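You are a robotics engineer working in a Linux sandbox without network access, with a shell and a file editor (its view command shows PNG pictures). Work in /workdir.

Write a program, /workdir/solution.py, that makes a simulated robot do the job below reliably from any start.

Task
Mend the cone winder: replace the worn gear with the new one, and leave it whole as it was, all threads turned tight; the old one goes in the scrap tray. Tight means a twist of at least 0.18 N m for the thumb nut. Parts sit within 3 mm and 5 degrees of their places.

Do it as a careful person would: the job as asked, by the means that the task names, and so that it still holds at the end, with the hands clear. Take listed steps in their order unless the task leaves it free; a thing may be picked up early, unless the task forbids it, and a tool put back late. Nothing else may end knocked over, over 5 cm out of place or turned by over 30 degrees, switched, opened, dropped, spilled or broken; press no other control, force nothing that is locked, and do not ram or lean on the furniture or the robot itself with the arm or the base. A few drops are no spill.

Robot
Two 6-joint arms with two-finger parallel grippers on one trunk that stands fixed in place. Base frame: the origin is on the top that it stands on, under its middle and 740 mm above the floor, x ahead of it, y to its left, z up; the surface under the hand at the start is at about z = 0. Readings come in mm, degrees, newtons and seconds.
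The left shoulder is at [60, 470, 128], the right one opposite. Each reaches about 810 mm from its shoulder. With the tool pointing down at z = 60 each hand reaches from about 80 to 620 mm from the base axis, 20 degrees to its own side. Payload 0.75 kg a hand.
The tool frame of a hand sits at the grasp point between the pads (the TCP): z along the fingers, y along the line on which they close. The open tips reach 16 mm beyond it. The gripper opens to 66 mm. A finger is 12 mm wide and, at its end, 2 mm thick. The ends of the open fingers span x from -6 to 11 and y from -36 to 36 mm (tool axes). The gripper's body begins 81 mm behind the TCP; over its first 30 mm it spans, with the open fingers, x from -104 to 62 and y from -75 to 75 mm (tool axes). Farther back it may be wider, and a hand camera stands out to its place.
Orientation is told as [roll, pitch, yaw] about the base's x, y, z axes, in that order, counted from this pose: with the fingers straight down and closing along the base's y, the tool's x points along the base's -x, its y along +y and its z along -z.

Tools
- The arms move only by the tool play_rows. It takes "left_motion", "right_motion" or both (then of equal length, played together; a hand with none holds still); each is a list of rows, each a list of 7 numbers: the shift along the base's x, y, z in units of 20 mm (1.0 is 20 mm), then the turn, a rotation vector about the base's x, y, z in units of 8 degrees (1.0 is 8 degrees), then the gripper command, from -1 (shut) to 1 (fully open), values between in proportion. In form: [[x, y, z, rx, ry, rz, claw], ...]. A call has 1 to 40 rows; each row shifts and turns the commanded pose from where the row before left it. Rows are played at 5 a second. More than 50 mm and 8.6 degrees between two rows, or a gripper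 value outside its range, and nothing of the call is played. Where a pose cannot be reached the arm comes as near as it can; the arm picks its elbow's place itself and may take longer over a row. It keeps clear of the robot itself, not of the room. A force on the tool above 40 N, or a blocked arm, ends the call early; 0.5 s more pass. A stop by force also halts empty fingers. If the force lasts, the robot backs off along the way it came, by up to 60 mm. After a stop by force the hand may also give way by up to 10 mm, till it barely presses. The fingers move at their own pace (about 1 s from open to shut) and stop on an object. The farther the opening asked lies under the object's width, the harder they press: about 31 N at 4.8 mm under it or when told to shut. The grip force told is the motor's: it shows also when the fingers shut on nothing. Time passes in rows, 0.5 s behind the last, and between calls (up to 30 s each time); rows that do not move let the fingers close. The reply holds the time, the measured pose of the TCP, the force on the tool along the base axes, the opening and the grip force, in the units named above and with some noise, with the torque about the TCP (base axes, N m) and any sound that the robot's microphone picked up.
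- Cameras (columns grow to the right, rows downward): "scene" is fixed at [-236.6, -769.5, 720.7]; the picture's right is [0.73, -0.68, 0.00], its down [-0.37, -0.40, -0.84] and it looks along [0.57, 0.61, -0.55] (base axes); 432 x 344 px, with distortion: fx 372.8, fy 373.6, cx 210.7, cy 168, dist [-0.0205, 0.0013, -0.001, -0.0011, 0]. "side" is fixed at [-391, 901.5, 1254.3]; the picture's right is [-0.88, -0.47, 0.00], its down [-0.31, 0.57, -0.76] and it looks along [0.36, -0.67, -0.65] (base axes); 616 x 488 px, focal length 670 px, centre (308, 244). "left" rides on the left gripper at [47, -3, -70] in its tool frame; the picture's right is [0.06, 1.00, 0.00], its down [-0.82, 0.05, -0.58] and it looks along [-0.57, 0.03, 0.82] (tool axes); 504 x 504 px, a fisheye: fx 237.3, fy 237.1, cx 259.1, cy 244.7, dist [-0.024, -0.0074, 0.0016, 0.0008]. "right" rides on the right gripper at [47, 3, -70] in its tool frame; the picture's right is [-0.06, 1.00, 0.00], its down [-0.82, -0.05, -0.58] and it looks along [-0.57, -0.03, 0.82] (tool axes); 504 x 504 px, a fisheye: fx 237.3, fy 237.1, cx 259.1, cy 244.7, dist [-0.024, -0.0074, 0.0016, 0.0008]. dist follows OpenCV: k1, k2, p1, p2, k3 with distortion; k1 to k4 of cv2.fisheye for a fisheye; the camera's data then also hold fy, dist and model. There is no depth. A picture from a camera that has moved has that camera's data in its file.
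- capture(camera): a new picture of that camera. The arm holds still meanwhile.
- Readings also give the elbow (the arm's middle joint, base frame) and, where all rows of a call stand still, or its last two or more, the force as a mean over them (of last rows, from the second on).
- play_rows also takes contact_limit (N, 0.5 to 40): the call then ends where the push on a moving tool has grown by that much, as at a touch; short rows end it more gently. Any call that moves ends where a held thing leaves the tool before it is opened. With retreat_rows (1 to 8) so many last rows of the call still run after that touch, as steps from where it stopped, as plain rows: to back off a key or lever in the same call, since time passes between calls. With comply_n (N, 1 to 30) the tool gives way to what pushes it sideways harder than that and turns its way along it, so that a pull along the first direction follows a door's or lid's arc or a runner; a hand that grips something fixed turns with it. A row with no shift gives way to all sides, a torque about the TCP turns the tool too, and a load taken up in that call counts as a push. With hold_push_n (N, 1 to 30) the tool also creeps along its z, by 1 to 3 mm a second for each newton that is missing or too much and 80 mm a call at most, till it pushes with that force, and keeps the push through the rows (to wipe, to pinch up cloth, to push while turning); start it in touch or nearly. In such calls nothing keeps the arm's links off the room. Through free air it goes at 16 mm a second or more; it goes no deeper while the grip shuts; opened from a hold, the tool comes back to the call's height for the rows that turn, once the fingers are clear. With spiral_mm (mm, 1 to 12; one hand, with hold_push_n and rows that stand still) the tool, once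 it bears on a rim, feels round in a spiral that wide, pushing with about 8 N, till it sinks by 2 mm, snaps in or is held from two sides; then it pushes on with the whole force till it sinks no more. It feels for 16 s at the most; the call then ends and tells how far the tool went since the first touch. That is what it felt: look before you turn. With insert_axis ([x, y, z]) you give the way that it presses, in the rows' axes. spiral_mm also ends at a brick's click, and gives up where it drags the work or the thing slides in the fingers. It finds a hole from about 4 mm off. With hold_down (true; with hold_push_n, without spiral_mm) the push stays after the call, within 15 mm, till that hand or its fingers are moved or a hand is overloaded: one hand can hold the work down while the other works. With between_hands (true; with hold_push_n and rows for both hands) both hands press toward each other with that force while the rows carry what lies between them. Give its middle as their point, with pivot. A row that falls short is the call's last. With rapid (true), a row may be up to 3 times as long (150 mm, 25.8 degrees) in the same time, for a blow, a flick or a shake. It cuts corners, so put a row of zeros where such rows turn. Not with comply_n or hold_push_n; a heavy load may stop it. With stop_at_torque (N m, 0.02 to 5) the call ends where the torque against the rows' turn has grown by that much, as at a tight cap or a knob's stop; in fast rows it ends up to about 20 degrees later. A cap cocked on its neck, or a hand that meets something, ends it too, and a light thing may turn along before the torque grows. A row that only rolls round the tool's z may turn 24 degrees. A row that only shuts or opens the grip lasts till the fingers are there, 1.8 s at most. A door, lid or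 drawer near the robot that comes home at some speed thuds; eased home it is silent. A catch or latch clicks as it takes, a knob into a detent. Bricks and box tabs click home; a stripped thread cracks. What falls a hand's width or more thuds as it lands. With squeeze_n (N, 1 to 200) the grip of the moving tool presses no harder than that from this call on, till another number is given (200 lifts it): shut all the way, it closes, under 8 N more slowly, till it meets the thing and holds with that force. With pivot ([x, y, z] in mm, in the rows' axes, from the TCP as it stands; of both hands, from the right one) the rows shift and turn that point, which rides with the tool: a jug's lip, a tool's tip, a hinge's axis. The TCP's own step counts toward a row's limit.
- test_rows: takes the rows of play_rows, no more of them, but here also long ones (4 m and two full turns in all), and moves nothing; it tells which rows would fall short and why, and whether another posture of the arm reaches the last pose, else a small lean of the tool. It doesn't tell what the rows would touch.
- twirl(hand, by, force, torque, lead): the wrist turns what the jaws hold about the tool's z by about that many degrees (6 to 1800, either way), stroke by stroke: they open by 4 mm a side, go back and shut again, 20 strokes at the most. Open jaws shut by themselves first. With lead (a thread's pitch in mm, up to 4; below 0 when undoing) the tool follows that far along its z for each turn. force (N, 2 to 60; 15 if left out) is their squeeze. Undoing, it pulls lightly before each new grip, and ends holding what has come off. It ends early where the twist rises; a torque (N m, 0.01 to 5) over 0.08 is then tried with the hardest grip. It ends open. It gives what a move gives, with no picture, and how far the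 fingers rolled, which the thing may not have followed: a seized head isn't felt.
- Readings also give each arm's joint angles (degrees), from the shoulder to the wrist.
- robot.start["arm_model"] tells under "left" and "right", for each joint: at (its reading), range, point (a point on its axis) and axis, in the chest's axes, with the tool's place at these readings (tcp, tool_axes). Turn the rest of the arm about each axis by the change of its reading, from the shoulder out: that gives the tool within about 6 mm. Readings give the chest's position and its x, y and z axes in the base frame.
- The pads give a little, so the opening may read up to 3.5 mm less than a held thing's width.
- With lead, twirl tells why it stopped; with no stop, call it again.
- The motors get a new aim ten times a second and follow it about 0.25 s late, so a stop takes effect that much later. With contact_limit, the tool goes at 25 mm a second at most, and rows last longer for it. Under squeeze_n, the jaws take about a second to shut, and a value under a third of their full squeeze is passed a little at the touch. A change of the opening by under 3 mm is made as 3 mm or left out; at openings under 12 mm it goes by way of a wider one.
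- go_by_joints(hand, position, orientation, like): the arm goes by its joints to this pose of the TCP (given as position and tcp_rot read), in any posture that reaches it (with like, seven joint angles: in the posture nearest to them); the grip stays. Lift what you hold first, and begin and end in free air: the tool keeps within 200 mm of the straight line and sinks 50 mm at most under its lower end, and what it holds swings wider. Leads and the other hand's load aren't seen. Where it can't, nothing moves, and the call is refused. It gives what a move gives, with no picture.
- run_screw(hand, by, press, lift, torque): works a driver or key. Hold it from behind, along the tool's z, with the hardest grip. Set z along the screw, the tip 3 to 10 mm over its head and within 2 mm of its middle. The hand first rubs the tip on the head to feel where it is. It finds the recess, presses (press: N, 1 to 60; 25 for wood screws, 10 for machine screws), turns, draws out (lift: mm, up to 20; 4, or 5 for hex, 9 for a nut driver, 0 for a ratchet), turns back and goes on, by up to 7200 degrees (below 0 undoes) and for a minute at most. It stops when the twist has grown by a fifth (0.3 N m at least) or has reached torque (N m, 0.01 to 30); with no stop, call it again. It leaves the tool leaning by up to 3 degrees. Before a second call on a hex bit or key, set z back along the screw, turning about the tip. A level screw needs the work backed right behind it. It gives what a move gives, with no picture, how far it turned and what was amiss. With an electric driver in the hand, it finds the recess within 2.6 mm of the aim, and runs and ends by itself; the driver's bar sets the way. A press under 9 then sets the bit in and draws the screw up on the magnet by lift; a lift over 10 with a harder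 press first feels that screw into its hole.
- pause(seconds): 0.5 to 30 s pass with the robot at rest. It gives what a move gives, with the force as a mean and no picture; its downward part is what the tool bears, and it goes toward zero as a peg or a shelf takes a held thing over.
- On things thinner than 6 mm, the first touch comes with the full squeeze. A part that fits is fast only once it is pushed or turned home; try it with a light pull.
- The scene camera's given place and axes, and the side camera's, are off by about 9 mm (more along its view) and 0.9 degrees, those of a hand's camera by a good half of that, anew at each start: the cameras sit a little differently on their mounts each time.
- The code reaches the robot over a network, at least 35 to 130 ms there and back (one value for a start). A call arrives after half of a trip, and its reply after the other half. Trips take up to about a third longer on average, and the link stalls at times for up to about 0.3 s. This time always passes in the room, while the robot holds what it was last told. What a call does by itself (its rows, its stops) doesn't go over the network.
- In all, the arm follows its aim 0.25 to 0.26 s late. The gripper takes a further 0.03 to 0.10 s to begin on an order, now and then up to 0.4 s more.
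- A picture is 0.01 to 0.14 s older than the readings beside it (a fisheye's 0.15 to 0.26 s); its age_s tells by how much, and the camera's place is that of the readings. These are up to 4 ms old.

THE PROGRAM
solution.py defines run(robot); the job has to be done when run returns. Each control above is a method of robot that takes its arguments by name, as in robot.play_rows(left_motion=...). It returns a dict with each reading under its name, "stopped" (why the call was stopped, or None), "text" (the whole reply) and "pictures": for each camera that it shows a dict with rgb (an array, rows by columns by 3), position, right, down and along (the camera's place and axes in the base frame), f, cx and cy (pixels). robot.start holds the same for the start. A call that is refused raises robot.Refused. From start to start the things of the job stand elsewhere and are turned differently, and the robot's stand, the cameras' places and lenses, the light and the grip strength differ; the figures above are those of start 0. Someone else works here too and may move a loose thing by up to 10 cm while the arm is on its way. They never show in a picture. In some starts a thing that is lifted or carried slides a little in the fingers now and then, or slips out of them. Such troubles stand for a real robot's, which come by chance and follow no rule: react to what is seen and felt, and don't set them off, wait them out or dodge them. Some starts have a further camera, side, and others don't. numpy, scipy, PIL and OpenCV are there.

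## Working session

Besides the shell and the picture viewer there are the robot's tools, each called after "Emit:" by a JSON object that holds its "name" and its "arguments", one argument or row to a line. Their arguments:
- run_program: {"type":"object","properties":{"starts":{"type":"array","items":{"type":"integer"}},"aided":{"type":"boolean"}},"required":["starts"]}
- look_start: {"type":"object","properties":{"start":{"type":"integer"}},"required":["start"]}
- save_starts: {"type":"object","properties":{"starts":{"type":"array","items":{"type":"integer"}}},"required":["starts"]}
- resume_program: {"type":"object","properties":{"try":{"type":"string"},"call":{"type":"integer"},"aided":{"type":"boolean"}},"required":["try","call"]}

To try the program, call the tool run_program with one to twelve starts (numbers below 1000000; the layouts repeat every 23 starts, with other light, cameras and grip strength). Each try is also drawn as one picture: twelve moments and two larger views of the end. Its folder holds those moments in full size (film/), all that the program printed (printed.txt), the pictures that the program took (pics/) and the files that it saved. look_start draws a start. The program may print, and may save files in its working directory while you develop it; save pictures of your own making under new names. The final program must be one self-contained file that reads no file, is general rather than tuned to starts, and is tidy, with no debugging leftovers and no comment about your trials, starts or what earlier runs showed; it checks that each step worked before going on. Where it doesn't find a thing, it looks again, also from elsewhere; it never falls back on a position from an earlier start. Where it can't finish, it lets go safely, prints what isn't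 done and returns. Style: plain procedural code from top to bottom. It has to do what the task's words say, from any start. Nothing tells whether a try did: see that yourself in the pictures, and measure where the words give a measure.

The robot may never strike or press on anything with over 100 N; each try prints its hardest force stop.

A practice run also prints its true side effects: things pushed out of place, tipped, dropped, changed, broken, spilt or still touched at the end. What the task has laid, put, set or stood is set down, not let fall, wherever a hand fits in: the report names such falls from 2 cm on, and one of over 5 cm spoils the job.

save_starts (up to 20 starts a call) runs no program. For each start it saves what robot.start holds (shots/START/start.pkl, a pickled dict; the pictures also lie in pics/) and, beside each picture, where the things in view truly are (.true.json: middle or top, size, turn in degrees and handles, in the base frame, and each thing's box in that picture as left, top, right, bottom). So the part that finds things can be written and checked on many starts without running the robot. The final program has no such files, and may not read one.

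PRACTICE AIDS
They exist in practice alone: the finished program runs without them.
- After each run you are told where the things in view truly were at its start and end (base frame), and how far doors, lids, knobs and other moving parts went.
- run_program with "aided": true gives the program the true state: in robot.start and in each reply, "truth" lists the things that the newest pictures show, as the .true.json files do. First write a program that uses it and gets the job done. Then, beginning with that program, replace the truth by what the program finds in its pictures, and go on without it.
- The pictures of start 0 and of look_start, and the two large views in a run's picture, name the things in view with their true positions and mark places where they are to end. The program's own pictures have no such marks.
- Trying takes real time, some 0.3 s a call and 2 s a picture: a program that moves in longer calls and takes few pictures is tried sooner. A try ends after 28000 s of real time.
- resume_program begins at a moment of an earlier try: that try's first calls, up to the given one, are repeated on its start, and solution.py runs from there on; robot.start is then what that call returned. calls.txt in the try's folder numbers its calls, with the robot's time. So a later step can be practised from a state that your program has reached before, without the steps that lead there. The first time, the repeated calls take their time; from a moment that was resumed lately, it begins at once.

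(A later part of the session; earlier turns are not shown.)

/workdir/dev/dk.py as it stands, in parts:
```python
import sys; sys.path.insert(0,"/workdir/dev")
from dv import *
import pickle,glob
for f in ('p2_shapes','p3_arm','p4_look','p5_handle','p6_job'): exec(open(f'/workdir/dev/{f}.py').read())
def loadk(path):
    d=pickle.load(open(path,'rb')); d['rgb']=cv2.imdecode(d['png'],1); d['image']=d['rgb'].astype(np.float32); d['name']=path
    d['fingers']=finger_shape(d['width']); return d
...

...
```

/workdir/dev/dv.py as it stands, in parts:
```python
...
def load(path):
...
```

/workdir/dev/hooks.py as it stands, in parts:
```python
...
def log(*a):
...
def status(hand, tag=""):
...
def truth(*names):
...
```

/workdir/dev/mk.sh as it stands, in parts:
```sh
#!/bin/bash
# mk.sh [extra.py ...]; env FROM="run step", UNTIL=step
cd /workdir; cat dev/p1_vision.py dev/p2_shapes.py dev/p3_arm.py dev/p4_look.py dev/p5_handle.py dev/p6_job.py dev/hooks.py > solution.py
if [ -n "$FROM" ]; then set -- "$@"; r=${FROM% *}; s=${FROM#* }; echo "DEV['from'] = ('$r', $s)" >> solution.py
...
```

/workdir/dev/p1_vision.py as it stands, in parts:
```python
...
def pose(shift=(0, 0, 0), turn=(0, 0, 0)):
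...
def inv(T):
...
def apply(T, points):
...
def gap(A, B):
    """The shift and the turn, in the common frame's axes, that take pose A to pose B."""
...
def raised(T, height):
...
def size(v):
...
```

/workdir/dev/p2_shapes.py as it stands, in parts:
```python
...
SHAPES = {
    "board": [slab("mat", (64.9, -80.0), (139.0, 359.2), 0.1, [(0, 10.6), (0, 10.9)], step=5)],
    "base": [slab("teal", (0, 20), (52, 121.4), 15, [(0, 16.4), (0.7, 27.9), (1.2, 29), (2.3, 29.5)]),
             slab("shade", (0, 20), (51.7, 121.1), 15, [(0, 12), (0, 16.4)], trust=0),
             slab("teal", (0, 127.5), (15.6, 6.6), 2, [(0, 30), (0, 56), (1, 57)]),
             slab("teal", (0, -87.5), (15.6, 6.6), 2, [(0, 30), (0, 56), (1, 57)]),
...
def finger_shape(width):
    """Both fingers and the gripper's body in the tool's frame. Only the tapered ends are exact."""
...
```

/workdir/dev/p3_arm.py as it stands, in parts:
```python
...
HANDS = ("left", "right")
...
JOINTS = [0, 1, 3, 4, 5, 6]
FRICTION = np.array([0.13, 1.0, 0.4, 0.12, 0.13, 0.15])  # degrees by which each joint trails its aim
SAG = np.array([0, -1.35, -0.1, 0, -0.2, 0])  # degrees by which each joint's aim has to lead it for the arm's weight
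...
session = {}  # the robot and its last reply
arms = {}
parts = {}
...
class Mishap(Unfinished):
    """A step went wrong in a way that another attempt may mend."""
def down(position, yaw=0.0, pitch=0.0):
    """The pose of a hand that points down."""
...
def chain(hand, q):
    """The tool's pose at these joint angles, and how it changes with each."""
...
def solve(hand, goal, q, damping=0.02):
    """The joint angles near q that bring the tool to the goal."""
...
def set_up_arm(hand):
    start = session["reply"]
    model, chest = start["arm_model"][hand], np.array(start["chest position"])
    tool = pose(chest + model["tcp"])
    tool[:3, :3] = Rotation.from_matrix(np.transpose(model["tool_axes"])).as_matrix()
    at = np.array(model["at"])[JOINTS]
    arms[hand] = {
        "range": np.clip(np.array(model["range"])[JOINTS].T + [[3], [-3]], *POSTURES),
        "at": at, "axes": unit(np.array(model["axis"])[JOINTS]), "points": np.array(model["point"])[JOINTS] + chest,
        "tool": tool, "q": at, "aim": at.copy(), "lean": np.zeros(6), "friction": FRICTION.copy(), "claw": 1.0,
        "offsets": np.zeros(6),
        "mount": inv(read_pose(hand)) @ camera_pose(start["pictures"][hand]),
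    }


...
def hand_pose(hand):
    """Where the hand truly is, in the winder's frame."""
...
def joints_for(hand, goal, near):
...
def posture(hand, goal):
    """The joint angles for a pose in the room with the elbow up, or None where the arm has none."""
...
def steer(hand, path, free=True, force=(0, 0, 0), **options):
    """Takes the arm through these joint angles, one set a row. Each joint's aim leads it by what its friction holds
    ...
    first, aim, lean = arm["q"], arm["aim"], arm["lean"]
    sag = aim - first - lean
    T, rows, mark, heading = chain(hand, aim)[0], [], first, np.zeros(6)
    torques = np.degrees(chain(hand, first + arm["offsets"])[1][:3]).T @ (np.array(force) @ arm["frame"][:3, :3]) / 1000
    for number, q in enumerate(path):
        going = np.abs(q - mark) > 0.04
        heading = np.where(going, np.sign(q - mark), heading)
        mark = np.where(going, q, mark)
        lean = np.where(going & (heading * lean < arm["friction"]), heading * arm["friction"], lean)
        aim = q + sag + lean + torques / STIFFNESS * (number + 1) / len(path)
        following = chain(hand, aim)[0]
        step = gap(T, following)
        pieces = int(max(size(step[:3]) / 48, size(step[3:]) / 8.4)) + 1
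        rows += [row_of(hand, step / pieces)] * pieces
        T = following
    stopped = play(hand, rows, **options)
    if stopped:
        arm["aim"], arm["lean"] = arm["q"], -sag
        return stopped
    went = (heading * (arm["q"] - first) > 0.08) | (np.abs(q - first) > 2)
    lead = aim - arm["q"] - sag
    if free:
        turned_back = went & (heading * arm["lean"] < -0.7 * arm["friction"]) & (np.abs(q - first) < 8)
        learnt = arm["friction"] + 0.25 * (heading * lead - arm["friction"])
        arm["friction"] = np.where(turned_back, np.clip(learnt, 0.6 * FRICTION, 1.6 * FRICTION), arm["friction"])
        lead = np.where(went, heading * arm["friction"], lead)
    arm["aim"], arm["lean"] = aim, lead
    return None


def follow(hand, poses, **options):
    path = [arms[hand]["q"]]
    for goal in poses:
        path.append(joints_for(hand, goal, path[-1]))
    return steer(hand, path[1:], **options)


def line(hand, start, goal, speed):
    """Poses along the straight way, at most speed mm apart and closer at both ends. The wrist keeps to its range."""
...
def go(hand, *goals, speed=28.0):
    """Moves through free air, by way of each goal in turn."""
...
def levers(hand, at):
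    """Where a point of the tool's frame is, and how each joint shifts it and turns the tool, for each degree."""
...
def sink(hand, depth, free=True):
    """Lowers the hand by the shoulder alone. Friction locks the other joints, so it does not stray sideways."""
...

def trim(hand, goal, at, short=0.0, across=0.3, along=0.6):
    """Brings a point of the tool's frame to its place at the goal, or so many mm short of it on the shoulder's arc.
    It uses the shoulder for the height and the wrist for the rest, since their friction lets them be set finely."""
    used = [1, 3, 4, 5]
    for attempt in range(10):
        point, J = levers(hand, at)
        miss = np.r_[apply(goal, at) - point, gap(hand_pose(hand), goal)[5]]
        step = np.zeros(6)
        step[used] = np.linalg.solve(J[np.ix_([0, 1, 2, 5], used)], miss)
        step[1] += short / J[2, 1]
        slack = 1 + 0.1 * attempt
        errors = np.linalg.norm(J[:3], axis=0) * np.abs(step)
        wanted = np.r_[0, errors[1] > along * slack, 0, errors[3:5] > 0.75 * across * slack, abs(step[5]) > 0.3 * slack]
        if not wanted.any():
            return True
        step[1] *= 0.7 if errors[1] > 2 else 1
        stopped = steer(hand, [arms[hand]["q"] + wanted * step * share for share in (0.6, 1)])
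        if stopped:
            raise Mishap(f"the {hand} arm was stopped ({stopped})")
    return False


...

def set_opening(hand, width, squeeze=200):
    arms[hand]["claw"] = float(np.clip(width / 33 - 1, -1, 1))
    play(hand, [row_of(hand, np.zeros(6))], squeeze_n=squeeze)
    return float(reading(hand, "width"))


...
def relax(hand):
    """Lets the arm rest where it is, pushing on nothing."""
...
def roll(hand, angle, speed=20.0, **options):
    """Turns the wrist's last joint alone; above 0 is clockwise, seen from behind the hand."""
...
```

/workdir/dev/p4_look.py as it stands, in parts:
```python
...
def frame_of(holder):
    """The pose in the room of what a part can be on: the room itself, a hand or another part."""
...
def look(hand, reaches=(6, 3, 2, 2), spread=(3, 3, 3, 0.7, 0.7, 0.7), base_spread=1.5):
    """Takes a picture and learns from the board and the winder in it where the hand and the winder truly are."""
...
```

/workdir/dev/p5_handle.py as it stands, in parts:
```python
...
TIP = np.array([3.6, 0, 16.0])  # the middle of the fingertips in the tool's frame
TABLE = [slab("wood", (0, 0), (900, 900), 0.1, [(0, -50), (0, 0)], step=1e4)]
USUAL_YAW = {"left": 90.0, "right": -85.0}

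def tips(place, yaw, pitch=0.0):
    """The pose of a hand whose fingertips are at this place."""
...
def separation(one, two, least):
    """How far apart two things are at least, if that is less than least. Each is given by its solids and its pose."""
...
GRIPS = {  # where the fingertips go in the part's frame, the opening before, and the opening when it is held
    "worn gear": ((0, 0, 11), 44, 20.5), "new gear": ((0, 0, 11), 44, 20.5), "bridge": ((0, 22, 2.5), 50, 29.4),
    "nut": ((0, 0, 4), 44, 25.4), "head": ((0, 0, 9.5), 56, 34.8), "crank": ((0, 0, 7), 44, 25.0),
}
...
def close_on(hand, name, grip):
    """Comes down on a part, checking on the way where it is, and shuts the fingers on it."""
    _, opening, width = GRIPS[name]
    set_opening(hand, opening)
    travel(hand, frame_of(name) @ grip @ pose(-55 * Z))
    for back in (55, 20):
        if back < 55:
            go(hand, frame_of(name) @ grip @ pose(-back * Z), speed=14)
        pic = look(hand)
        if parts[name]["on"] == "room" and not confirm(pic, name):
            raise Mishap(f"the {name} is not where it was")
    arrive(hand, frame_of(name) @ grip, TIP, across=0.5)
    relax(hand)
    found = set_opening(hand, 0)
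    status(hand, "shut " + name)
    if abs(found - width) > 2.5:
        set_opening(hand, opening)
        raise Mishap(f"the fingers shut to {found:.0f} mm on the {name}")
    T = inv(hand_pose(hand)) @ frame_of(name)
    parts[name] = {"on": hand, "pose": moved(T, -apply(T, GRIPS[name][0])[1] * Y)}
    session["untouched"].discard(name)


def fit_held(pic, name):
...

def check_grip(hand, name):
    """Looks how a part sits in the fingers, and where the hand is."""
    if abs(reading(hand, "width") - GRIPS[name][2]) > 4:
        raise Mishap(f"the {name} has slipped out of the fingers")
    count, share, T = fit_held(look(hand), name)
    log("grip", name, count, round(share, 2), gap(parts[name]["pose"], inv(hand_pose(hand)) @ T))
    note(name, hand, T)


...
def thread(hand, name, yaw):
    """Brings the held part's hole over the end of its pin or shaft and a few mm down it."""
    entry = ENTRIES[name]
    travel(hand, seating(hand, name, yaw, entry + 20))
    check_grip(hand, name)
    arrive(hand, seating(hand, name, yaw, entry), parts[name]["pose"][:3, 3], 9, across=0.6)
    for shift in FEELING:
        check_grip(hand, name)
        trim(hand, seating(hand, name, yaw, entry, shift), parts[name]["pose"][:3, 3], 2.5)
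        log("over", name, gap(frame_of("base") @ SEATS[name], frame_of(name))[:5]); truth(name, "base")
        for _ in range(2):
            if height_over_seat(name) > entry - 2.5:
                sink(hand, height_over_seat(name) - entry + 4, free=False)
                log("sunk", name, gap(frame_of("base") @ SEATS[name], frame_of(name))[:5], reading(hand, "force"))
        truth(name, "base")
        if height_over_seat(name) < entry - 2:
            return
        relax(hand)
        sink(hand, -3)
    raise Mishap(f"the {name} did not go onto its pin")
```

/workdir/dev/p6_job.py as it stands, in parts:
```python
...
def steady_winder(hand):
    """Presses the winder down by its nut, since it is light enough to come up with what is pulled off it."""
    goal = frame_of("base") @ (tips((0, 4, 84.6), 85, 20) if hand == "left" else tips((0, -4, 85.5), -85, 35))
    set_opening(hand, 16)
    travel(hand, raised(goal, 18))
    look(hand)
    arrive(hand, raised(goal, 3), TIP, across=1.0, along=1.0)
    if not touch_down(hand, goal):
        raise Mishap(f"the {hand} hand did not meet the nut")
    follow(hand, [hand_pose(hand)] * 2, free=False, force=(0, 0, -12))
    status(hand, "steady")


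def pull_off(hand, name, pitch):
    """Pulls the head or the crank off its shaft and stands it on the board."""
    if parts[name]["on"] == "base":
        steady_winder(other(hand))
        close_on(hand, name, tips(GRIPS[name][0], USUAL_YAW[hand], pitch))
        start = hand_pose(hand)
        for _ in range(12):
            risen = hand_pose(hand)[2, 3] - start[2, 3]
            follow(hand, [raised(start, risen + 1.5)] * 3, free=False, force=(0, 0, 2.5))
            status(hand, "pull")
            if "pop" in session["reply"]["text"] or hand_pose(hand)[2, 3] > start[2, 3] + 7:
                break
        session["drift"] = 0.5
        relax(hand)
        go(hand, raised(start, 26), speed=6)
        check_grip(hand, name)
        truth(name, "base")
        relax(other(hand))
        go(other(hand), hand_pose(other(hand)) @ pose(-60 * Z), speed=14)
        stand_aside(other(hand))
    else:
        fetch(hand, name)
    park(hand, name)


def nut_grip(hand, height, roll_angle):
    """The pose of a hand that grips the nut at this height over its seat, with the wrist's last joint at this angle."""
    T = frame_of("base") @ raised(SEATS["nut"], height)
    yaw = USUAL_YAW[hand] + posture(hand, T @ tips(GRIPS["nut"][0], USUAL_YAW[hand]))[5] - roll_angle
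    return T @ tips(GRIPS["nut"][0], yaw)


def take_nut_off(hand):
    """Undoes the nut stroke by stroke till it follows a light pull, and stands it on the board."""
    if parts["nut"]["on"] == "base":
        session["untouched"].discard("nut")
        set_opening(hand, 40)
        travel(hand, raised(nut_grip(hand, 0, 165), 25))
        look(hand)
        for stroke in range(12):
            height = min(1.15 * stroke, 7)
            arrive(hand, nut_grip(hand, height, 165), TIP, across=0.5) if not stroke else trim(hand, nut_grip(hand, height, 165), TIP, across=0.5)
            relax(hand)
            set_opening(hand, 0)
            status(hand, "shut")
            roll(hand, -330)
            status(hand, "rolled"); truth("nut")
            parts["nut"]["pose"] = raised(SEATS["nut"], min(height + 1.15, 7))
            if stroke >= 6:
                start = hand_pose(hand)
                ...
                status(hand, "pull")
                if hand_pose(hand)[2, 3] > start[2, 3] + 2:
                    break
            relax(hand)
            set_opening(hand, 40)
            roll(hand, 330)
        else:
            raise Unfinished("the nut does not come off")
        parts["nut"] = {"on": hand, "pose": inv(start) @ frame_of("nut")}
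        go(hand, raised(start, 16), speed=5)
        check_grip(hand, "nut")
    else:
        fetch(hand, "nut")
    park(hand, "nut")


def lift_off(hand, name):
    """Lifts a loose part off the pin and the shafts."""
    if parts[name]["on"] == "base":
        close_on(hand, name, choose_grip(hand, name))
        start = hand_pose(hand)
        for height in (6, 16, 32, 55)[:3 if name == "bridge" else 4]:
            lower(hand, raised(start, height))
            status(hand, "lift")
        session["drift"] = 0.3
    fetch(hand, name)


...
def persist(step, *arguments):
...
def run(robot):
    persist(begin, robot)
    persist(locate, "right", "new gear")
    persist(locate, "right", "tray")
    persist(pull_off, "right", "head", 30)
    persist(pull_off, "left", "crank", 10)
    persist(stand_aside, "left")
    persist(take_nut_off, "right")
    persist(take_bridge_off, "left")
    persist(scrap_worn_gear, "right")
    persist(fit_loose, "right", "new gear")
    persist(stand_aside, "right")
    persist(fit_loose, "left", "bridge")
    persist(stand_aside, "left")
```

Emit:
{"name": "resume_program", "arguments": {
  "try": "026_start0",
  "call": 61
}}

```text
start 0: the program ran to its end; ended at 258 s after 137 calls; force stops 0; side effects: winder head is still touched; picture: runs/027_start0/film.png
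truly, at the start (base frame, mm): drive gear middle [255.0, 82.0, 58.0], turned -90.0 degrees; spindle gear middle [255.0, -40.0, 58.0], turned -90.0 degrees; new gear middle [208.0, -172.0, 23.0], turned -121.0 degrees; bridge plate middle [255.0, 30.0, 62.0], turned -90.0 degrees; thumb nut middle [255.0, 10.0, 75.0], turned -90.0 degrees; winding head middle [255.0, -40.0, 104.0], turned -90.0 degrees; winder crank middle [255.0, 99.0, 96.0], turned -90.0 degrees; worn gear middle [255.0, 10.0, 44.0], turned -84.0 degrees; scrap tray top [270.0, -340.0, 15.0], turned -90.0 degrees; cone winder base middle [255.0, 30.0, 44.0], turned -90.0 degrees; cone winder project board middle [320.0, -70.0, 6.0], turned -90.0 degrees; scrap tray middle [270.0, -340.0, 22.0], turned -90.0 degrees; cone winder leaflet middle [574.0, -405.0, 133.0], turned -90.0 degrees; paper tape roll middle [650.0, 220.0, 8.0], turned -90.0 degrees; blue t-shirt middle [422.0, 421.0, 34.0], its own corners (two of the hem, then the upper outer ends) [[422.0, 352.0, 2.0], [422.0, 409.0, 1.0], [516.0, 450.0, 1.0], [340.0, 362.0, 5.0]], the middle of its top edge [427.0, 512.0, 2.0], 21% lying open; ribbon reel middle [640.0, 315.0, 11.0], turned -20.0 degrees
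truly, at the end (base frame, mm): drive gear middle [255.0, 82.0, 58.0], turned -90.0 degrees; spindle gear middle [255.0, -40.0, 58.0], turned -90.0 degrees; new gear middle [208.0, -172.0, 23.0], turned -121.0 degrees; bridge plate middle [255.0, 30.0, 62.0], turned -90.0 degrees; thumb nut middle [255.0, 10.0, 75.0], turned -90.0 degrees; winding head middle [251.0, -1.0, 153.0], turned -98.0 degrees; winder crank middle [255.0, 99.0, 96.0], turned -90.0 degrees; worn gear middle [255.0, 10.0, 44.0], turned -84.0 degrees; scrap tray top [270.0, -340.0, 15.0], turned -90.0 degrees; cone winder base middle [255.0, 30.0, 44.0], turned -90.0 degrees; cone winder project board middle [320.0, -70.0, 6.0], turned -90.0 degrees; blue t-shirt middle [422.0, 421.0, 34.0], its own corners (two of the hem, then the upper outer ends) [[422.0, 352.0, 2.0], [422.0, 409.0, 1.0], [516.0, 450.0, 1.0], [340.0, 362.0, 5.0]], the middle of its top edge [427.0, 512.0, 2.0], 21% lying open; scrap tray middle [270.0, -340.0, 22.0], turned -90.0 degrees; ribbon reel middle [640.0, 315.0, 11.0], turned -20.0 degrees; paper tape roll middle [650.0, 220.0, 8.0], turned -90.0 degrees; yarn cake middle [630.0, 430.0, 30.0], turned -70.0 degrees
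[160] creep 4 [0.1, 0.1, 0.1, 0.1, 1.5, 1.5, 1.5, 1.5, 2.9, 2.9, 2.5, 2.6, 2.3, 2.1, 2.1, 2.1, 2.1, 0.3, -0.1, -0.1, -0.1, -0.1, -0.1, -1.1, -1.4, -2.4, -3.2, -3.7, -3.7, -3.7, -3.7, -3.7, -3.7, -3.9, -3.0, -3.2, -3.2, -1.7, -1.7, -1.7, -1.8, -0.7, -0.6]
[160] cross [0.0, 0.0, 0.0, 0.0, 0.4, 0.4, 0.4, 0.4, 1.1, 1.1, 1.0, 1.0, 1.1, 1.1, 1.2, 1.1, 1.1, 1.1, 0.5, 0.5, 0.5, 0.6, 0.6, 3.4, 3.4, 3.2, 2.2, 1.8, 0.7, 0.7, 0.7, 0.7, 0.7, 0.7, 1.0, 0.8, 0.8, 0.9, 0.9, 1.0, 0.8, 0.8, 0.9]
[205] creep 3 [0.0, -0.0, 0.2, 0.2, 1.3, 1.3, 1.3, 1.2, 2.6, 2.7, 2.7, 2.6, 2.7, 2.7, 2.6, 2.6, 1.2, 1.2, 1.2, 0.8, 0.8, -0.1, -0.1, -0.2, -1.2, -1.2, -1.2, -2.0, -2.0, -2.8, -2.8, -2.8, -3.2, -3.3, -3.2, -3.2, -2.1, -1.8, -1.8, -0.9, -0.9, -1.0, -0.9]
[205] cross [0.0, 0.4, 0.3, 0.3, 0.3, 0.4, 0.4, 0.3, 1.4, 1.4, 1.4, 1.4, 1.4, 1.4, 1.0, 1.1, 0.6, 0.6, 0.6, 0.8, 0.8, 0.6, 0.6, 0.9, 0.4, 0.4, 0.5, 0.4, 0.4, 0.4, 0.4, 0.4, 0.4, 0.3, 0.4, 0.4, 0.7, 0.6, 0.7, 0.3, 0.3, 0.3, 0.3]
[258] creep 1 [-0.1, 0.9, 0.9, 0.6, 0.7, 1.8, 1.9, 4.9, 4.9, 6.5, 6.8, 7.2, 8.9, 9.7, 10.5, 10.5, 10.4, 10.1, 10.1, 10.1, 10.0, 10.0, 10.3, 10.3, 10.1, 9.4, 9.5, 8.3, 7.3, 5.9, 4.9, 4.9, 2.6, 0.6, -0.8, -2.9, -3.0, -2.9, -4.2, -4.2, -4.2, -4.2, -4.2, -4.2, -4.1, -4.1, -4.3, -4.3, -4.2, -4.2, -4.2]
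[258] cross [1.3, 1.5, 1.4, 1.0, 1.1, 1.0, 1.0, 0.9, 1.1, 1.5, 1.3, 1.3, 1.1, 1.7, 1.4, 1.3, 1.2, 1.2, 1.3, 1.0, 0.9, 1.5, 1.2, 1.1, 1.3, 1.3, 1.0, 1.4, 1.2, 1.4, 1.0, 1.0, 0.9, 0.8, 0.7, 0.8, 0.6, 0.8, 1.0, 1.0, 1.1, 0.7, 0.3, 0.3, 0.3, 0.4, 1.1, 1.2, 1.0, 0.6, 0.7]
```

```bash
cd /workdir
cat > /tmp/t4.py <<'EOF'
exec(open('/workdir/dev/dk.py').read())
a,p,s=pickle.load(open('/workdir/runs/023_start0/state_7.pkl','rb')); arms.update(a); parts.update(p); session.update(s)
session['reply']={'left_width':44,'right_width':44}
for h in HANDS: print(h,hand_pose(h)[:3,3])
T=frame_of('bridge')@tips(GRIPS['bridge'][0],90,0)
for n in parts: print(n,[round(separation((finger_shape(50),T@pose(-b*Z)),(SHAPES[n],frame_of(n)),50),1) for b in (0,20,45)])
print([round(separation((finger_shape(50),T@pose(-b*Z)),(finger_shape(44),hand_pose('right')),50),1) for b in (0,20,45)])
EOF
python3 /tmp/t4.py
```

```text
left [  3.68 237.76 177.91]
right [107.72 -66.29  65.54]
board [np.float64(48.6), 50, 50]
base [np.float64(19.5), np.float64(25.8), np.float64(37.9)]
worn gear [np.float64(18.7), np.float64(23.5), np.float64(48.4)]
bridge [np.float64(10.0), np.float64(12.5), np.float64(37.4)]
nut [50, 50, 50]
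head [50, 50, 50]
crank [50, 50, 50]
new gear [50, 50, 50]
tray [50, 50, 50]
[np.float64(-14.6), np.float64(-14.6), np.float64(-14.6)]
```

```bash
cd /workdir && python3 - <<'EOF'
s=open('dev/p3_arm.py').read()
a=s.index('    went = (heading'); b=s.index('def follow')
s=s[:a]+'''    lead = aim - arm["q"] - sag
    if free:
        belief = np.where(np.abs(q - first) > 3, 1.0, 0.35 * (heading * (arm["q"] - first) > 0.15))
        lead += belief * (heading * FRICTION - lead)
    arm["aim"], arm["lean"] = aim, lead
    return None


'''+s[b:]
s=s.replace('(heading * lean < arm["friction"]), heading * arm["friction"], lean)','(free | (heading * lean < FRICTION)), heading * FRICTION, lean)')
s=s.replace('"friction": FRICTION.copy(), ','')
s=s.replace('FRICTION = np.array([0.13, 1.0, 0.4, 0.12, 0.13, 0.15])','FRICTION = np.array([0.13, 0.95, 0.45, 0.1, 0.1, 0.15])')
a=s.index('def trim('); b=s.index('def set_opening')
s=s[:a]+'''def trim(hand, goal, at, short=0.0, across=0.45, along=1.3, about=1.5):
    """Brings a point of the tool's frame to its place at the goal, or so many mm short of it on the shoulder's arc.

    The shoulder sets the height and the wrist the rest. The joints stick and then jump by a mm or more, so a joint
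    that is a little off backs away and comes again, till the point is near enough.
    """
    used, back_off = [1, 3, 4, 5], np.array([0, 0.5, 0, 0.7, 0.7, 1.0])
    for attempt in range(24):
        point, J = levers(hand, at)
        miss = np.r_[apply(goal, at) - point, gap(hand_pose(hand), goal)[5]]
        step = np.zeros(6)
        step[used] = np.linalg.solve(J[np.ix_([0, 1, 2, 5], used)], miss)
        step[1] += short / J[2, 1]
        errors = np.linalg.norm(J[:3], axis=0) * np.abs(step) / (1 + 0.04 * attempt)
        astray = size(errors[3:5]) > across
        wanted = np.r_[0, errors[1] > along, 0, astray & (errors[3:5] > 0.6 * across), abs(miss[3]) > about * (1 + 0.04 * attempt)]
        if not wanted.any():
            log("trim", attempt, errors[[1, 3, 4]], miss)
            return
        away = np.sign(step) * np.r_[1, -np.sign(step[1]) * np.sign(J[2, 1]), np.ones(4)] * back_off * (np.abs(step) < back_off)
        stopped = steer(hand, [arms[hand]["q"] + wanted * shift for shift in (step - away, step - away, step)])
        if stopped:
            raise Mishap(f"the {hand} arm was stopped ({stopped})")
    log("trim failed", errors, miss)


def arrive(hand, goal, at, short=0.0, **limits):
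    """Comes down on a pose from just above it, finely."""
    arm = arms[hand]
    q = joints_for(hand, goal, arm["q"])
    q[1] += (short + 6) / levers(hand, at)[1][2, 1]
    above = arm["frame"] @ chain(hand, q + arm["offsets"])[0]
    if hand_pose(hand)[2, 3] > above[2, 3] + 14:
        go(hand, raised(above, 9), speed=16)
    for _ in range(3):
        go(hand, above, speed=5)
        miss = gap(hand_pose(hand), above)
        if size(miss[:2]) < 2.5 and size(miss[3:]) < 0.9:
            break
    trim(hand, goal, at, short, **limits)


'''+s[b:]
open('dev/p3_arm.py','w').write(s)

s=open('dev/p5_handle.py').read()
s=s.replace('arrive(hand, frame_of(name) @ grip, TIP, across=0.5)','arrive(hand, frame_of(name) @ grip, TIP, across=0.8)')
s=s.replace('''    session["untouched"].discard(name)

''','''    session["untouched"].discard(name)

''')
s=s.replace('''    T = inv(hand_pose(hand)) @ frame_of(name)
    parts[name] = {''','''    if parts[name]["on"] == "base":
        session["drift"] = SHOVED
    T = inv(hand_pose(hand)) @ frame_of(name)
    parts[name] = {''')
s=s.replace('''USUAL_YAW = {''','''SHOVED = 1.5  # by how many mm the winder may have slid on the board when it was touched
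USUAL_YAW = {''')
s=s.replace('parts[name]["pose"][:3, 3], 9, across=0.6)','parts[name]["pose"][:3, 3], 9, across=1.2, along=2)')
s=s.replace('parts[name]["pose"][:3, 3], 2.5)','parts[name]["pose"][:3, 3], 3, about=0.4 if name == "bridge" else 1.5)')
s=s.replace('''        relax(hand)
        sink(hand, -3)''','''        relax(hand)
        sink(hand, -4)''')
open('dev/p5_handle.py','w').write(s)

s=open('dev/p6_job.py').read()
a=s.index('        for _ in range(12):\n            risen'); b=s.index('        check_grip(hand, name)\n        truth(name, "base")')
s=s[:a]+'''        for height, force in ((26, 12), (38, 0), (50, 0)):
            follow(hand, line(hand, hand_pose(hand), raised(start, height if force else hand_pose(hand)[2, 3] - start[2, 3] + 12), 5), free=False, force=force * Z)
            status(hand, "pull"); truth(name, "base")
            if hand_pose(hand)[2, 3] > start[2, 3] + 18:
                break
'''+s[b:]
s=s.replace('''    yaw = USUAL_YAW[hand] + posture(hand, T @ tips(GRIPS["nut"][0], USUAL_YAW[hand]))[5] - roll_angle
    return T @ tips(GRIPS["nut"][0], yaw)''','''    return T @ down(NUT_GRIP, USUAL_YAW[hand] + posture(hand, T @ down(NUT_GRIP, USUAL_YAW[hand]))[5] - roll_angle)''')
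s=s.replace('def nut_grip(','NUT_GRIP = (0, 0, 20)  # the wrist rolls about the line through the TCP, so that has to be on the nut\'s axis\n\n\ndef nut_grip(')
s=s.replace('''arrive(hand, nut_grip(hand, height, 165), TIP, across=0.5) if not stroke else trim(hand, nut_grip(hand, height, 165), TIP, across=0.5)''',
'''(trim if stroke else arrive)(hand, nut_grip(hand, height, 165), 10 * Z, across=0.7, along=1.8, about=5)''')
s=s.replace('''            relax(hand)
            set_opening(hand, 40)
            roll(hand, 330)
''','''            relax(hand)
            set_opening(hand, 40)
            roll(hand, 330)
            session["drift"] = SHOVED
            look(hand)
''')
s=s.replace('''        parts["nut"] = {"on": hand, "pose": inv(start) @ frame_of("nut")}
''','''        parts["nut"] = {"on": hand, "pose": inv(start) @ frame_of("nut")}
        session["drift"] = SHOVED
''')
s=s.replace('''        session["drift"] = 0.3
    fetch''','''    fetch''').replace('session["drift"] = 0.3','session["drift"] = SHOVED')
s=s.replace('''    persist(take_bridge_off, "left")''','''    persist(stand_aside, "right")
    persist(take_bridge_off, "left")''')
s=s.replace("across=1.0, along=1.0)","across=1.5, along=2)")
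open('dev/p6_job.py','w').write(s)
EOF
FROM="022_start0 3" dev/mk.sh
```

```text
resume 022_start0 call 34
```

Emit:
{"name": "resume_program", "arguments": {
  "try": "022_start0",
  "call": 34,
  "aided": true
}}

```text
start 0: the program crashed; ended at 414 s after 231 calls; force stops 0; side effects: none; picture: runs/028_start0/film.png
truly, at the start (base frame, mm): drive gear middle [255.0, 82.0, 58.0], turned -90.0 degrees; spindle gear middle [255.0, -40.0, 58.0], turned -90.0 degrees; new gear middle [208.0, -172.0, 23.0], turned -121.0 degrees; bridge plate middle [255.0, 30.0, 62.0], turned -90.0 degrees; thumb nut middle [255.0, 10.0, 75.0], turned -90.0 degrees; winding head middle [255.0, -40.0, 104.0], turned -90.0 degrees; winder crank middle [255.0, 99.0, 96.0], turned -90.0 degrees; worn gear middle [255.0, 10.0, 44.0], turned -84.0 degrees; scrap tray top [270.0, -340.0, 15.0], turned -90.0 degrees; cone winder base middle [255.0, 30.0, 44.0], turned -90.0 degrees; cone winder project board middle [320.0, -70.0, 6.0], turned -90.0 degrees; scrap tray middle [270.0, -340.0, 22.0], turned -90.0 degrees; cone winder leaflet middle [574.0, -405.0, 133.0], turned -90.0 degrees; paper tape roll middle [650.0, 220.0, 8.0], turned -90.0 degrees; blue t-shirt middle [422.0, 421.0, 34.0], its own corners (two of the hem, then the upper outer ends) [[422.0, 352.0, 2.0], [422.0, 409.0, 1.0], [516.0, 450.0, 1.0], [340.0, 362.0, 5.0]], the middle of its top edge [427.0, 512.0, 2.0], 21% lying open; ribbon reel middle [640.0, 315.0, 11.0], turned -20.0 degrees
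truly, at the end (base frame, mm): drive gear middle [255.0, 83.0, 58.0], turned -94.0 degrees; spindle gear middle [255.0, -40.0, 58.0], turned -91.0 degrees; new gear middle [208.0, -172.0, 23.0], turned -121.0 degrees; bridge plate middle [256.0, 30.0, 62.0], turned -90.0 degrees; thumb nut middle [255.0, 10.0, 82.0], turned -42.0 degrees; winding head middle [364.0, -148.0, 46.0], turned -95.0 degrees; winder crank middle [242.0, 209.0, 33.0], turned -90.0 degrees; worn gear middle [256.0, 10.0, 44.0], turned -84.0 degrees; scrap tray top [270.0, -340.0, 15.0], turned -90.0 degrees; cone winder base middle [255.0, 30.0, 44.0], turned -90.0 degrees; cone winder project board middle [320.0, -70.0, 6.0], turned -90.0 degrees; blue t-shirt middle [422.0, 421.0, 34.0], its own corners (two of the hem, then the upper outer ends) [[422.0, 352.0, 2.0], [422.0, 409.0, 1.0], [516.0, 450.0, 1.0], [340.0, 362.0, 5.0]], the middle of its top edge [427.0, 512.0, 2.0], 21% lying open; scrap tray middle [270.0, -340.0, 22.0], turned -90.0 degrees; ribbon reel middle [640.0, 315.0, 11.0], turned -20.0 degrees; paper tape roll middle [650.0, 220.0, 8.0], turned -90.0 degrees; yarn cake middle [630.0, 430.0, 30.0], turned -70.0 degrees
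.0, 82.0] 68.0 1
[374] pull right [ 1.35  1.3  95.8 ] [  -0.22    1.13 -125.77] F [-2.8, -4.1, -0.4] M [-0.01, 0.01, 0.0] w 25.2 31.3 None []
[381] look right bo117/0.99 ba156/0.94 br148/0.95 [-0.5  -0.17 -0.21 -0.02 -0.06  0.12] [  5.   3. 100.] [-0.26  0.39  0.01] [-0.09  0.41 -0.01]
[390] trim 7 [1.41 0.   0.03] [ 0.06  0.18  1.8  -2.55]
[392] shut right [ 0.66  4.01 98.46] [ -1.05   1.15 -94.23] F [-2.6, -4.5, -0.3] M [0.09, -0.02, 0.02] w 25.3 30.6 None []
[396] rolled right [ 2.5   2.69 97.69] [  -1.42    0.97 -124.63] F [-2.0, -1.6, 4.9] M [-0.19, 0.06, -0.03] w 25.3 31.1 None []
[396] TRUE thumb nut [256.0, 10.0, 82.0] 38.0 2
[397] pull right [ 2.6   2.99 97.7 ] [  -1.37    1.1  -124.13] F [0.2, 2.8, -0.1] M [-0.07, 0.02, 0.01] w 25.3 31.0 None []
[404] look right bo119/0.99 ba154/0.92 br148/0.94 [-0.36 -0.06  0.08  0.01 -0.07  0.02] [  6.   5. 103.] [-0.2   0.52  0.01] [ 0.01  0.53 -0.07]
[406] trim 1 [0.12 0.21 0.21] [-0.28 -0.1   0.14 -1.67]
[408] shut right [ 0.66  3.57 96.8 ] [ -2.29   1.33 -95.98] F [-2.7, -3.3, 0.0] M [0.04, -0.31, 0.02] w 25.4 31.0 None []
[411] rolled right [-15.95   9.02  98.61] [0.11 3.89 9.28] F [-0.9, 0.0, 0.6] M [-0.04, 0.04, 0.0] w 0.0 22.8 stopped in row 6 (right hand): the held thing left the tool; the commanded pose is now the measured one ['stopped in row 6 (right hand): the held thing left the tool; the commanded pose is now the measured one']
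[411] TRUE thumb nut [255.0, 10.0, 82.0] -42.0 0
[412] pull right [-16.18   8.99 103.7 ] [0.43 3.51 9.37] F [-0.3, -1.6, -2.1] M [0.12, -0.06, -0.01] w 0.0 23.0 None []
Traceback (most recent call last):
  File "solution.py", line 1461, in run
    try: _run(robot)
         ~~~~^^^^^^^
  File "solution.py", line 1407, in run
    persist(take_nut_off, "right")
    ~~~~~~~^^^^^^^^^^^^^^^^^^^^^^^
  File "solution.py", line 1457, in persist
    _persist(step, *arguments); save_state(DEV["step"])
    ~~~~~~~~^^^^^^^^^^^^^^^^^^
  File "solution.py", line 1397, in persist
    return step(*arguments)
  File "solution.py", line 1352, in take_nut_off
    check_grip(hand, "nut")
    ~~~~~~~~~~^^^^^^^^^^^^^
  File "solution.py", line 1159, in check_grip
    raise Mishap(f"the {name} has slipped out of the fingers")
<run_path>.Mishap: the nut has slipped out of the fingers
```

```bash
cd /workdir && cut -c1-175 runs/028_start0/printed.txt | grep -v "^  " | grep -v "look\|travel" | head -90
```

```text
[76] STEP 4 pull_off right head 30
[97] trim 10 [1.27 0.56 0.47] [ 0.17  1.05 -2.14 -0.78]
[99] steady left [ 0.15 13.58 98.15] [-15.06  16.69  84.01] F [2.1, -4.1, 19.1] M [0.05, -0.11, -0.02] w 16.2 0.1 None []
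[112] trim 2 [0.23 0.27 0.47] [-0.19 -0.44 -0.02 -0.31]
[114] shut head right [  1.21 -59.57  91.27] [ 22.48  23.86 -82.71] F [-1.1, -1.5, 2.0] M [-0.04, 0.11, 0.06] w 34.8 30.9 None []
[116] pull right [  3.87 -52.84 133.4 ] [ 25.13  24.82 -82.46] F [-0.3, 1.0, -3.3] M [0.01, -0.02, -0.02] w 34.8 31.2 None ['heard: pop']
[116] TRUE winding head [258.0, -33.0, 147.0] -91.0 3
[116] TRUE cone winder base [255.0, 30.0, 44.0] -90.0 0
[116] grip head 28 0.88 [-0.03  0.14  0.13  0.33 -0.09  0.2 ]
[116] TRUE winding head [258.0, -34.0, 147.0] -91.0 3
[116] TRUE cone winder base [255.0, 30.0, 44.0] -90.0 0
[127] grip head 26 0.81 [-0.12 -0.01  0.07 -0.02  0.16 -0.01]
[131] down head right [ 110.66 -168.92   33.82] [ 23.11  23.56 -83.08] F [-0.1, -0.1, 4.4] M [-0.05, 0.11, 0.04] w 34.6 31.0 None []
[135] STATE 4 134.8
[135] STEP 5 pull_off left crank 10
[143] trim 1 [0.45 0.89 0.43] [-0.12  0.87  1.06 -0.72]
[146] steady right [  1.74 -14.93  97.22] [ 26.43  28.52 -81.81] F [2.1, 0.1, 18.3] M [0.04, 0.02, 0.0] w 15.7 0.2 None []
[173] trim 13 [0.62 0.33 0.24] [-0.61 -0.05  0.92 -0.68]
[176] shut crank left [ 0.71 78.69 90.21] [-7.46  7.92 91.14] F [-1.2, 0.9, 2.9] M [-0.05, -0.07, -0.01] w 25.0 30.5 None []
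[178] pull left [  3.71  73.06 122.33] [-8.85  8.16 91.7 ] F [0.0, 0.5, -3.0] M [-0.08, -0.01, -0.05] w 25.0 31.5 None ['heard: pop']
[178] TRUE winder crank [259.0, 93.0, 127.0] -89.0 0
[178] TRUE cone winder base [255.0, 30.0, 44.0] -90.0 0
[178] grip crank 94 0.76 [-0.21 -0.02 -0.11 -0.09 -0.59  0.03]
[178] TRUE winder crank [259.0, 93.0, 127.0] -89.0 0
[178] TRUE cone winder base [255.0, 30.0, 44.0] -90.0 0
[189] grip crank 110 0.89 [-0.11  0.07  0.1  -0.05 -0.47 -0.03]
[194] down crank left [-12.75 189.83  34.76] [-31.44  33.09  86.68] F [-2.9, 2.3, 0.3] M [0.02, -0.09, 0.07] w 25.0 30.5 None []
[198] STATE 5 198.3
[198] STEP 6 stand_aside left
[204] STATE 6 204.1
[204] STEP 7 take_nut_off right
[228] trim 13 [1.02 0.16 0.47] [-0.45 -0.41  1.53  0.01]
[230] shut right [-0.05  0.67 85.25] [  0.53  -0.32 -98.02] F [0.1, -1.3, 0.7] M [-0.03, 0.22, -0.01] w 25.6 31.2 None []
[235] rolled right [ 0.35  0.58 85.78] [   0.83   -0.04 -128.3 ] F [1.0, 1.3, 6.3] M [-0.06, -0.07, -0.04] w 25.4 30.9 None []
[235] TRUE thumb nut [255.0, 10.0, 76.0] -118.0 0
[249] trim 6 [0.19 0.33 0.14] [-0.43  0.02  0.22  0.2 ]
[251] shut right [-0.09 -0.22 87.59] [  1.06   0.25 -97.8 ] F [1.5, 2.4, 0.7] M [-0.04, 0.17, 0.0] w 25.6 30.5 None []
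[256] rolled right [-0.09 -0.22 88.  ] [   1.07    0.6  -128.2 ] F [0.8, 1.4, 2.5] M [0.0, 0.01, -0.07] w 25.3 30.8 None []
[256] TRUE thumb nut [255.0, 10.0, 77.0] -145.0 0
[267] trim 3 [0.33 0.13 0.42] [ 0.06  0.53  0.38 -0.22]
[269] shut right [-0.52 -1.1  88.59] [  1.22   0.2  -96.89] F [-1.0, -1.0, 0.4] M [0.05, -0.08, -0.03] w 25.4 31.6 None []
[273] rolled right [-0.53 -0.59 90.  ] [   1.25    0.78 -127.49] F [-0.4, -3.1, 0.3] M [0.21, 0.17, -0.04] w 25.2 31.1 None []
[273] TRUE thumb nut [255.0, 10.0, 78.0] -172.0 0
[289] trim 7 [0.62 0.02 0.06] [ 0.08  0.14  0.79 -0.91]
[291] shut right [-0.35 -0.2  89.66] [  1.32   0.55 -96.19] F [-2.2, -4.7, 0.8] M [0.08, -0.02, -0.04] w 25.2 31.3 None []
[295] rolled right [-0.36 -0.19 90.06] [   1.31    0.92 -127.09] F [-0.5, -1.2, 1.3] M [0.08, 0.22, -0.04] w 25.2 31.1 None []
[295] TRUE thumb nut [255.0, 10.0, 79.0] 158.0 0
[325] trim 18 [0.41 0.48 0.25] [-0.95 -0.13 -0.72 -1.  ]
[327] shut right [-0.31  0.87 95.1 ] [  1.47   0.38 -96.1 ] F [-1.6, -3.8, 0.4] M [0.01, 0.0, -0.04] w 25.2 30.5 None []
[331] rolled right [ 0.1   0.67 95.41] [   1.43    0.95 -126.7 ] F [-1.9, -1.6, 1.7] M [0.0, 0.23, -0.03] w 25.2 30.9 None []
[331] TRUE thumb nut [255.0, 10.0, 80.0] 129.0 0
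[341] trim 2 [1.38 0.2  0.23] [ 0.14 -0.19  1.48 -1.46]
[343] shut right [ 0.05  0.2  93.17] [  0.53   0.7  -95.43] F [-1.2, -2.7, 0.7] M [0.02, 0.04, -0.07] w 25.2 30.6 None []
[347] rolled right [ 0.15  0.2  93.76] [   0.28    1.03 -126.54] F [-2.4, -2.6, 8.8] M [-0.02, 0.14, -0.03] w 25.2 31.4 None []
[347] TRUE thumb nut [255.0, 10.0, 81.0] 98.0 0
[366] trim 9 [1.28 0.63 0.01] [-0.74  0.49  1.75 -1.32]
[369] shut right [ 0.45  1.59 95.17] [ -0.07   1.21 -95.87] F [-1.8, -3.6, 0.1] M [0.03, 0.06, -0.02] w 25.3 31.3 None []
[373] rolled right [ 1.25  1.3  95.6 ] [  -0.21    1.17 -126.27] F [-3.7, -5.8, 0.1] M [0.0, -0.04, -0.01] w 25.2 31.2 None []
[373] TRUE thumb nut [256.0, 10.0, 82.0] 68.0 1
[374] pull right [ 1.35  1.3  95.8 ] [  -0.22    1.13 -125.77] F [-2.8, -4.1, -0.4] M [-0.01, 0.01, 0.0] w 25.2 31.3 None []
[390] trim 7 [1.41 0.   0.03] [ 0.06  0.18  1.8  -2.55]
[392] shut right [ 0.66  4.01 98.46] [ -1.05   1.15 -94.23] F [-2.6, -4.5, -0.3] M [0.09, -0.02, 0.02] w 25.3 30.6 None []
[396] rolled right [ 2.5   2.69 97.69] [  -1.42    0.97 -124.63] F [-2.0, -1.6, 4.9] M [-0.19, 0.06, -0.03] w 25.3 31.1 None []
[396] TRUE thumb nut [256.0, 10.0, 82.0] 38.0 2
[397] pull right [ 2.6   2.99 97.7 ] [  -1.37    1.1  -124.13] F [0.2, 2.8, -0.1] M [-0.07, 0.02, 0.01] w 25.3 31.0 None []
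[406] trim 1 [0.12 0.21 0.21] [-0.28 -0.1   0.14 -1.67]
[408] shut right [ 0.66  3.57 96.8 ] [ -2.29   1.33 -95.98] F [-2.7, -3.3, 0.0] M [0.04, -0.31, 0.02] w 25.4 31.0 None []
[411] rolled right [-15.95   9.02  98.61] [0.11 3.89 9.28] F [-0.9, 0.0, 0.6] M [-0.04, 0.04, 0.0] w 0.0 22.8 stopped in row 6 (right hand): the held thing left the tool; the 
[411] TRUE thumb nut [255.0, 10.0, 82.0] -42.0 0
[412] pull right [-16.18   8.99 103.7 ] [0.43 3.51 9.37] F [-0.3, -1.6, -2.1] M [0.12, -0.06, -0.01] w 0.0 23.0 None []
Traceback (most recent call last):
<run_path>.Mishap: the nut has slipped out of the fingers
```

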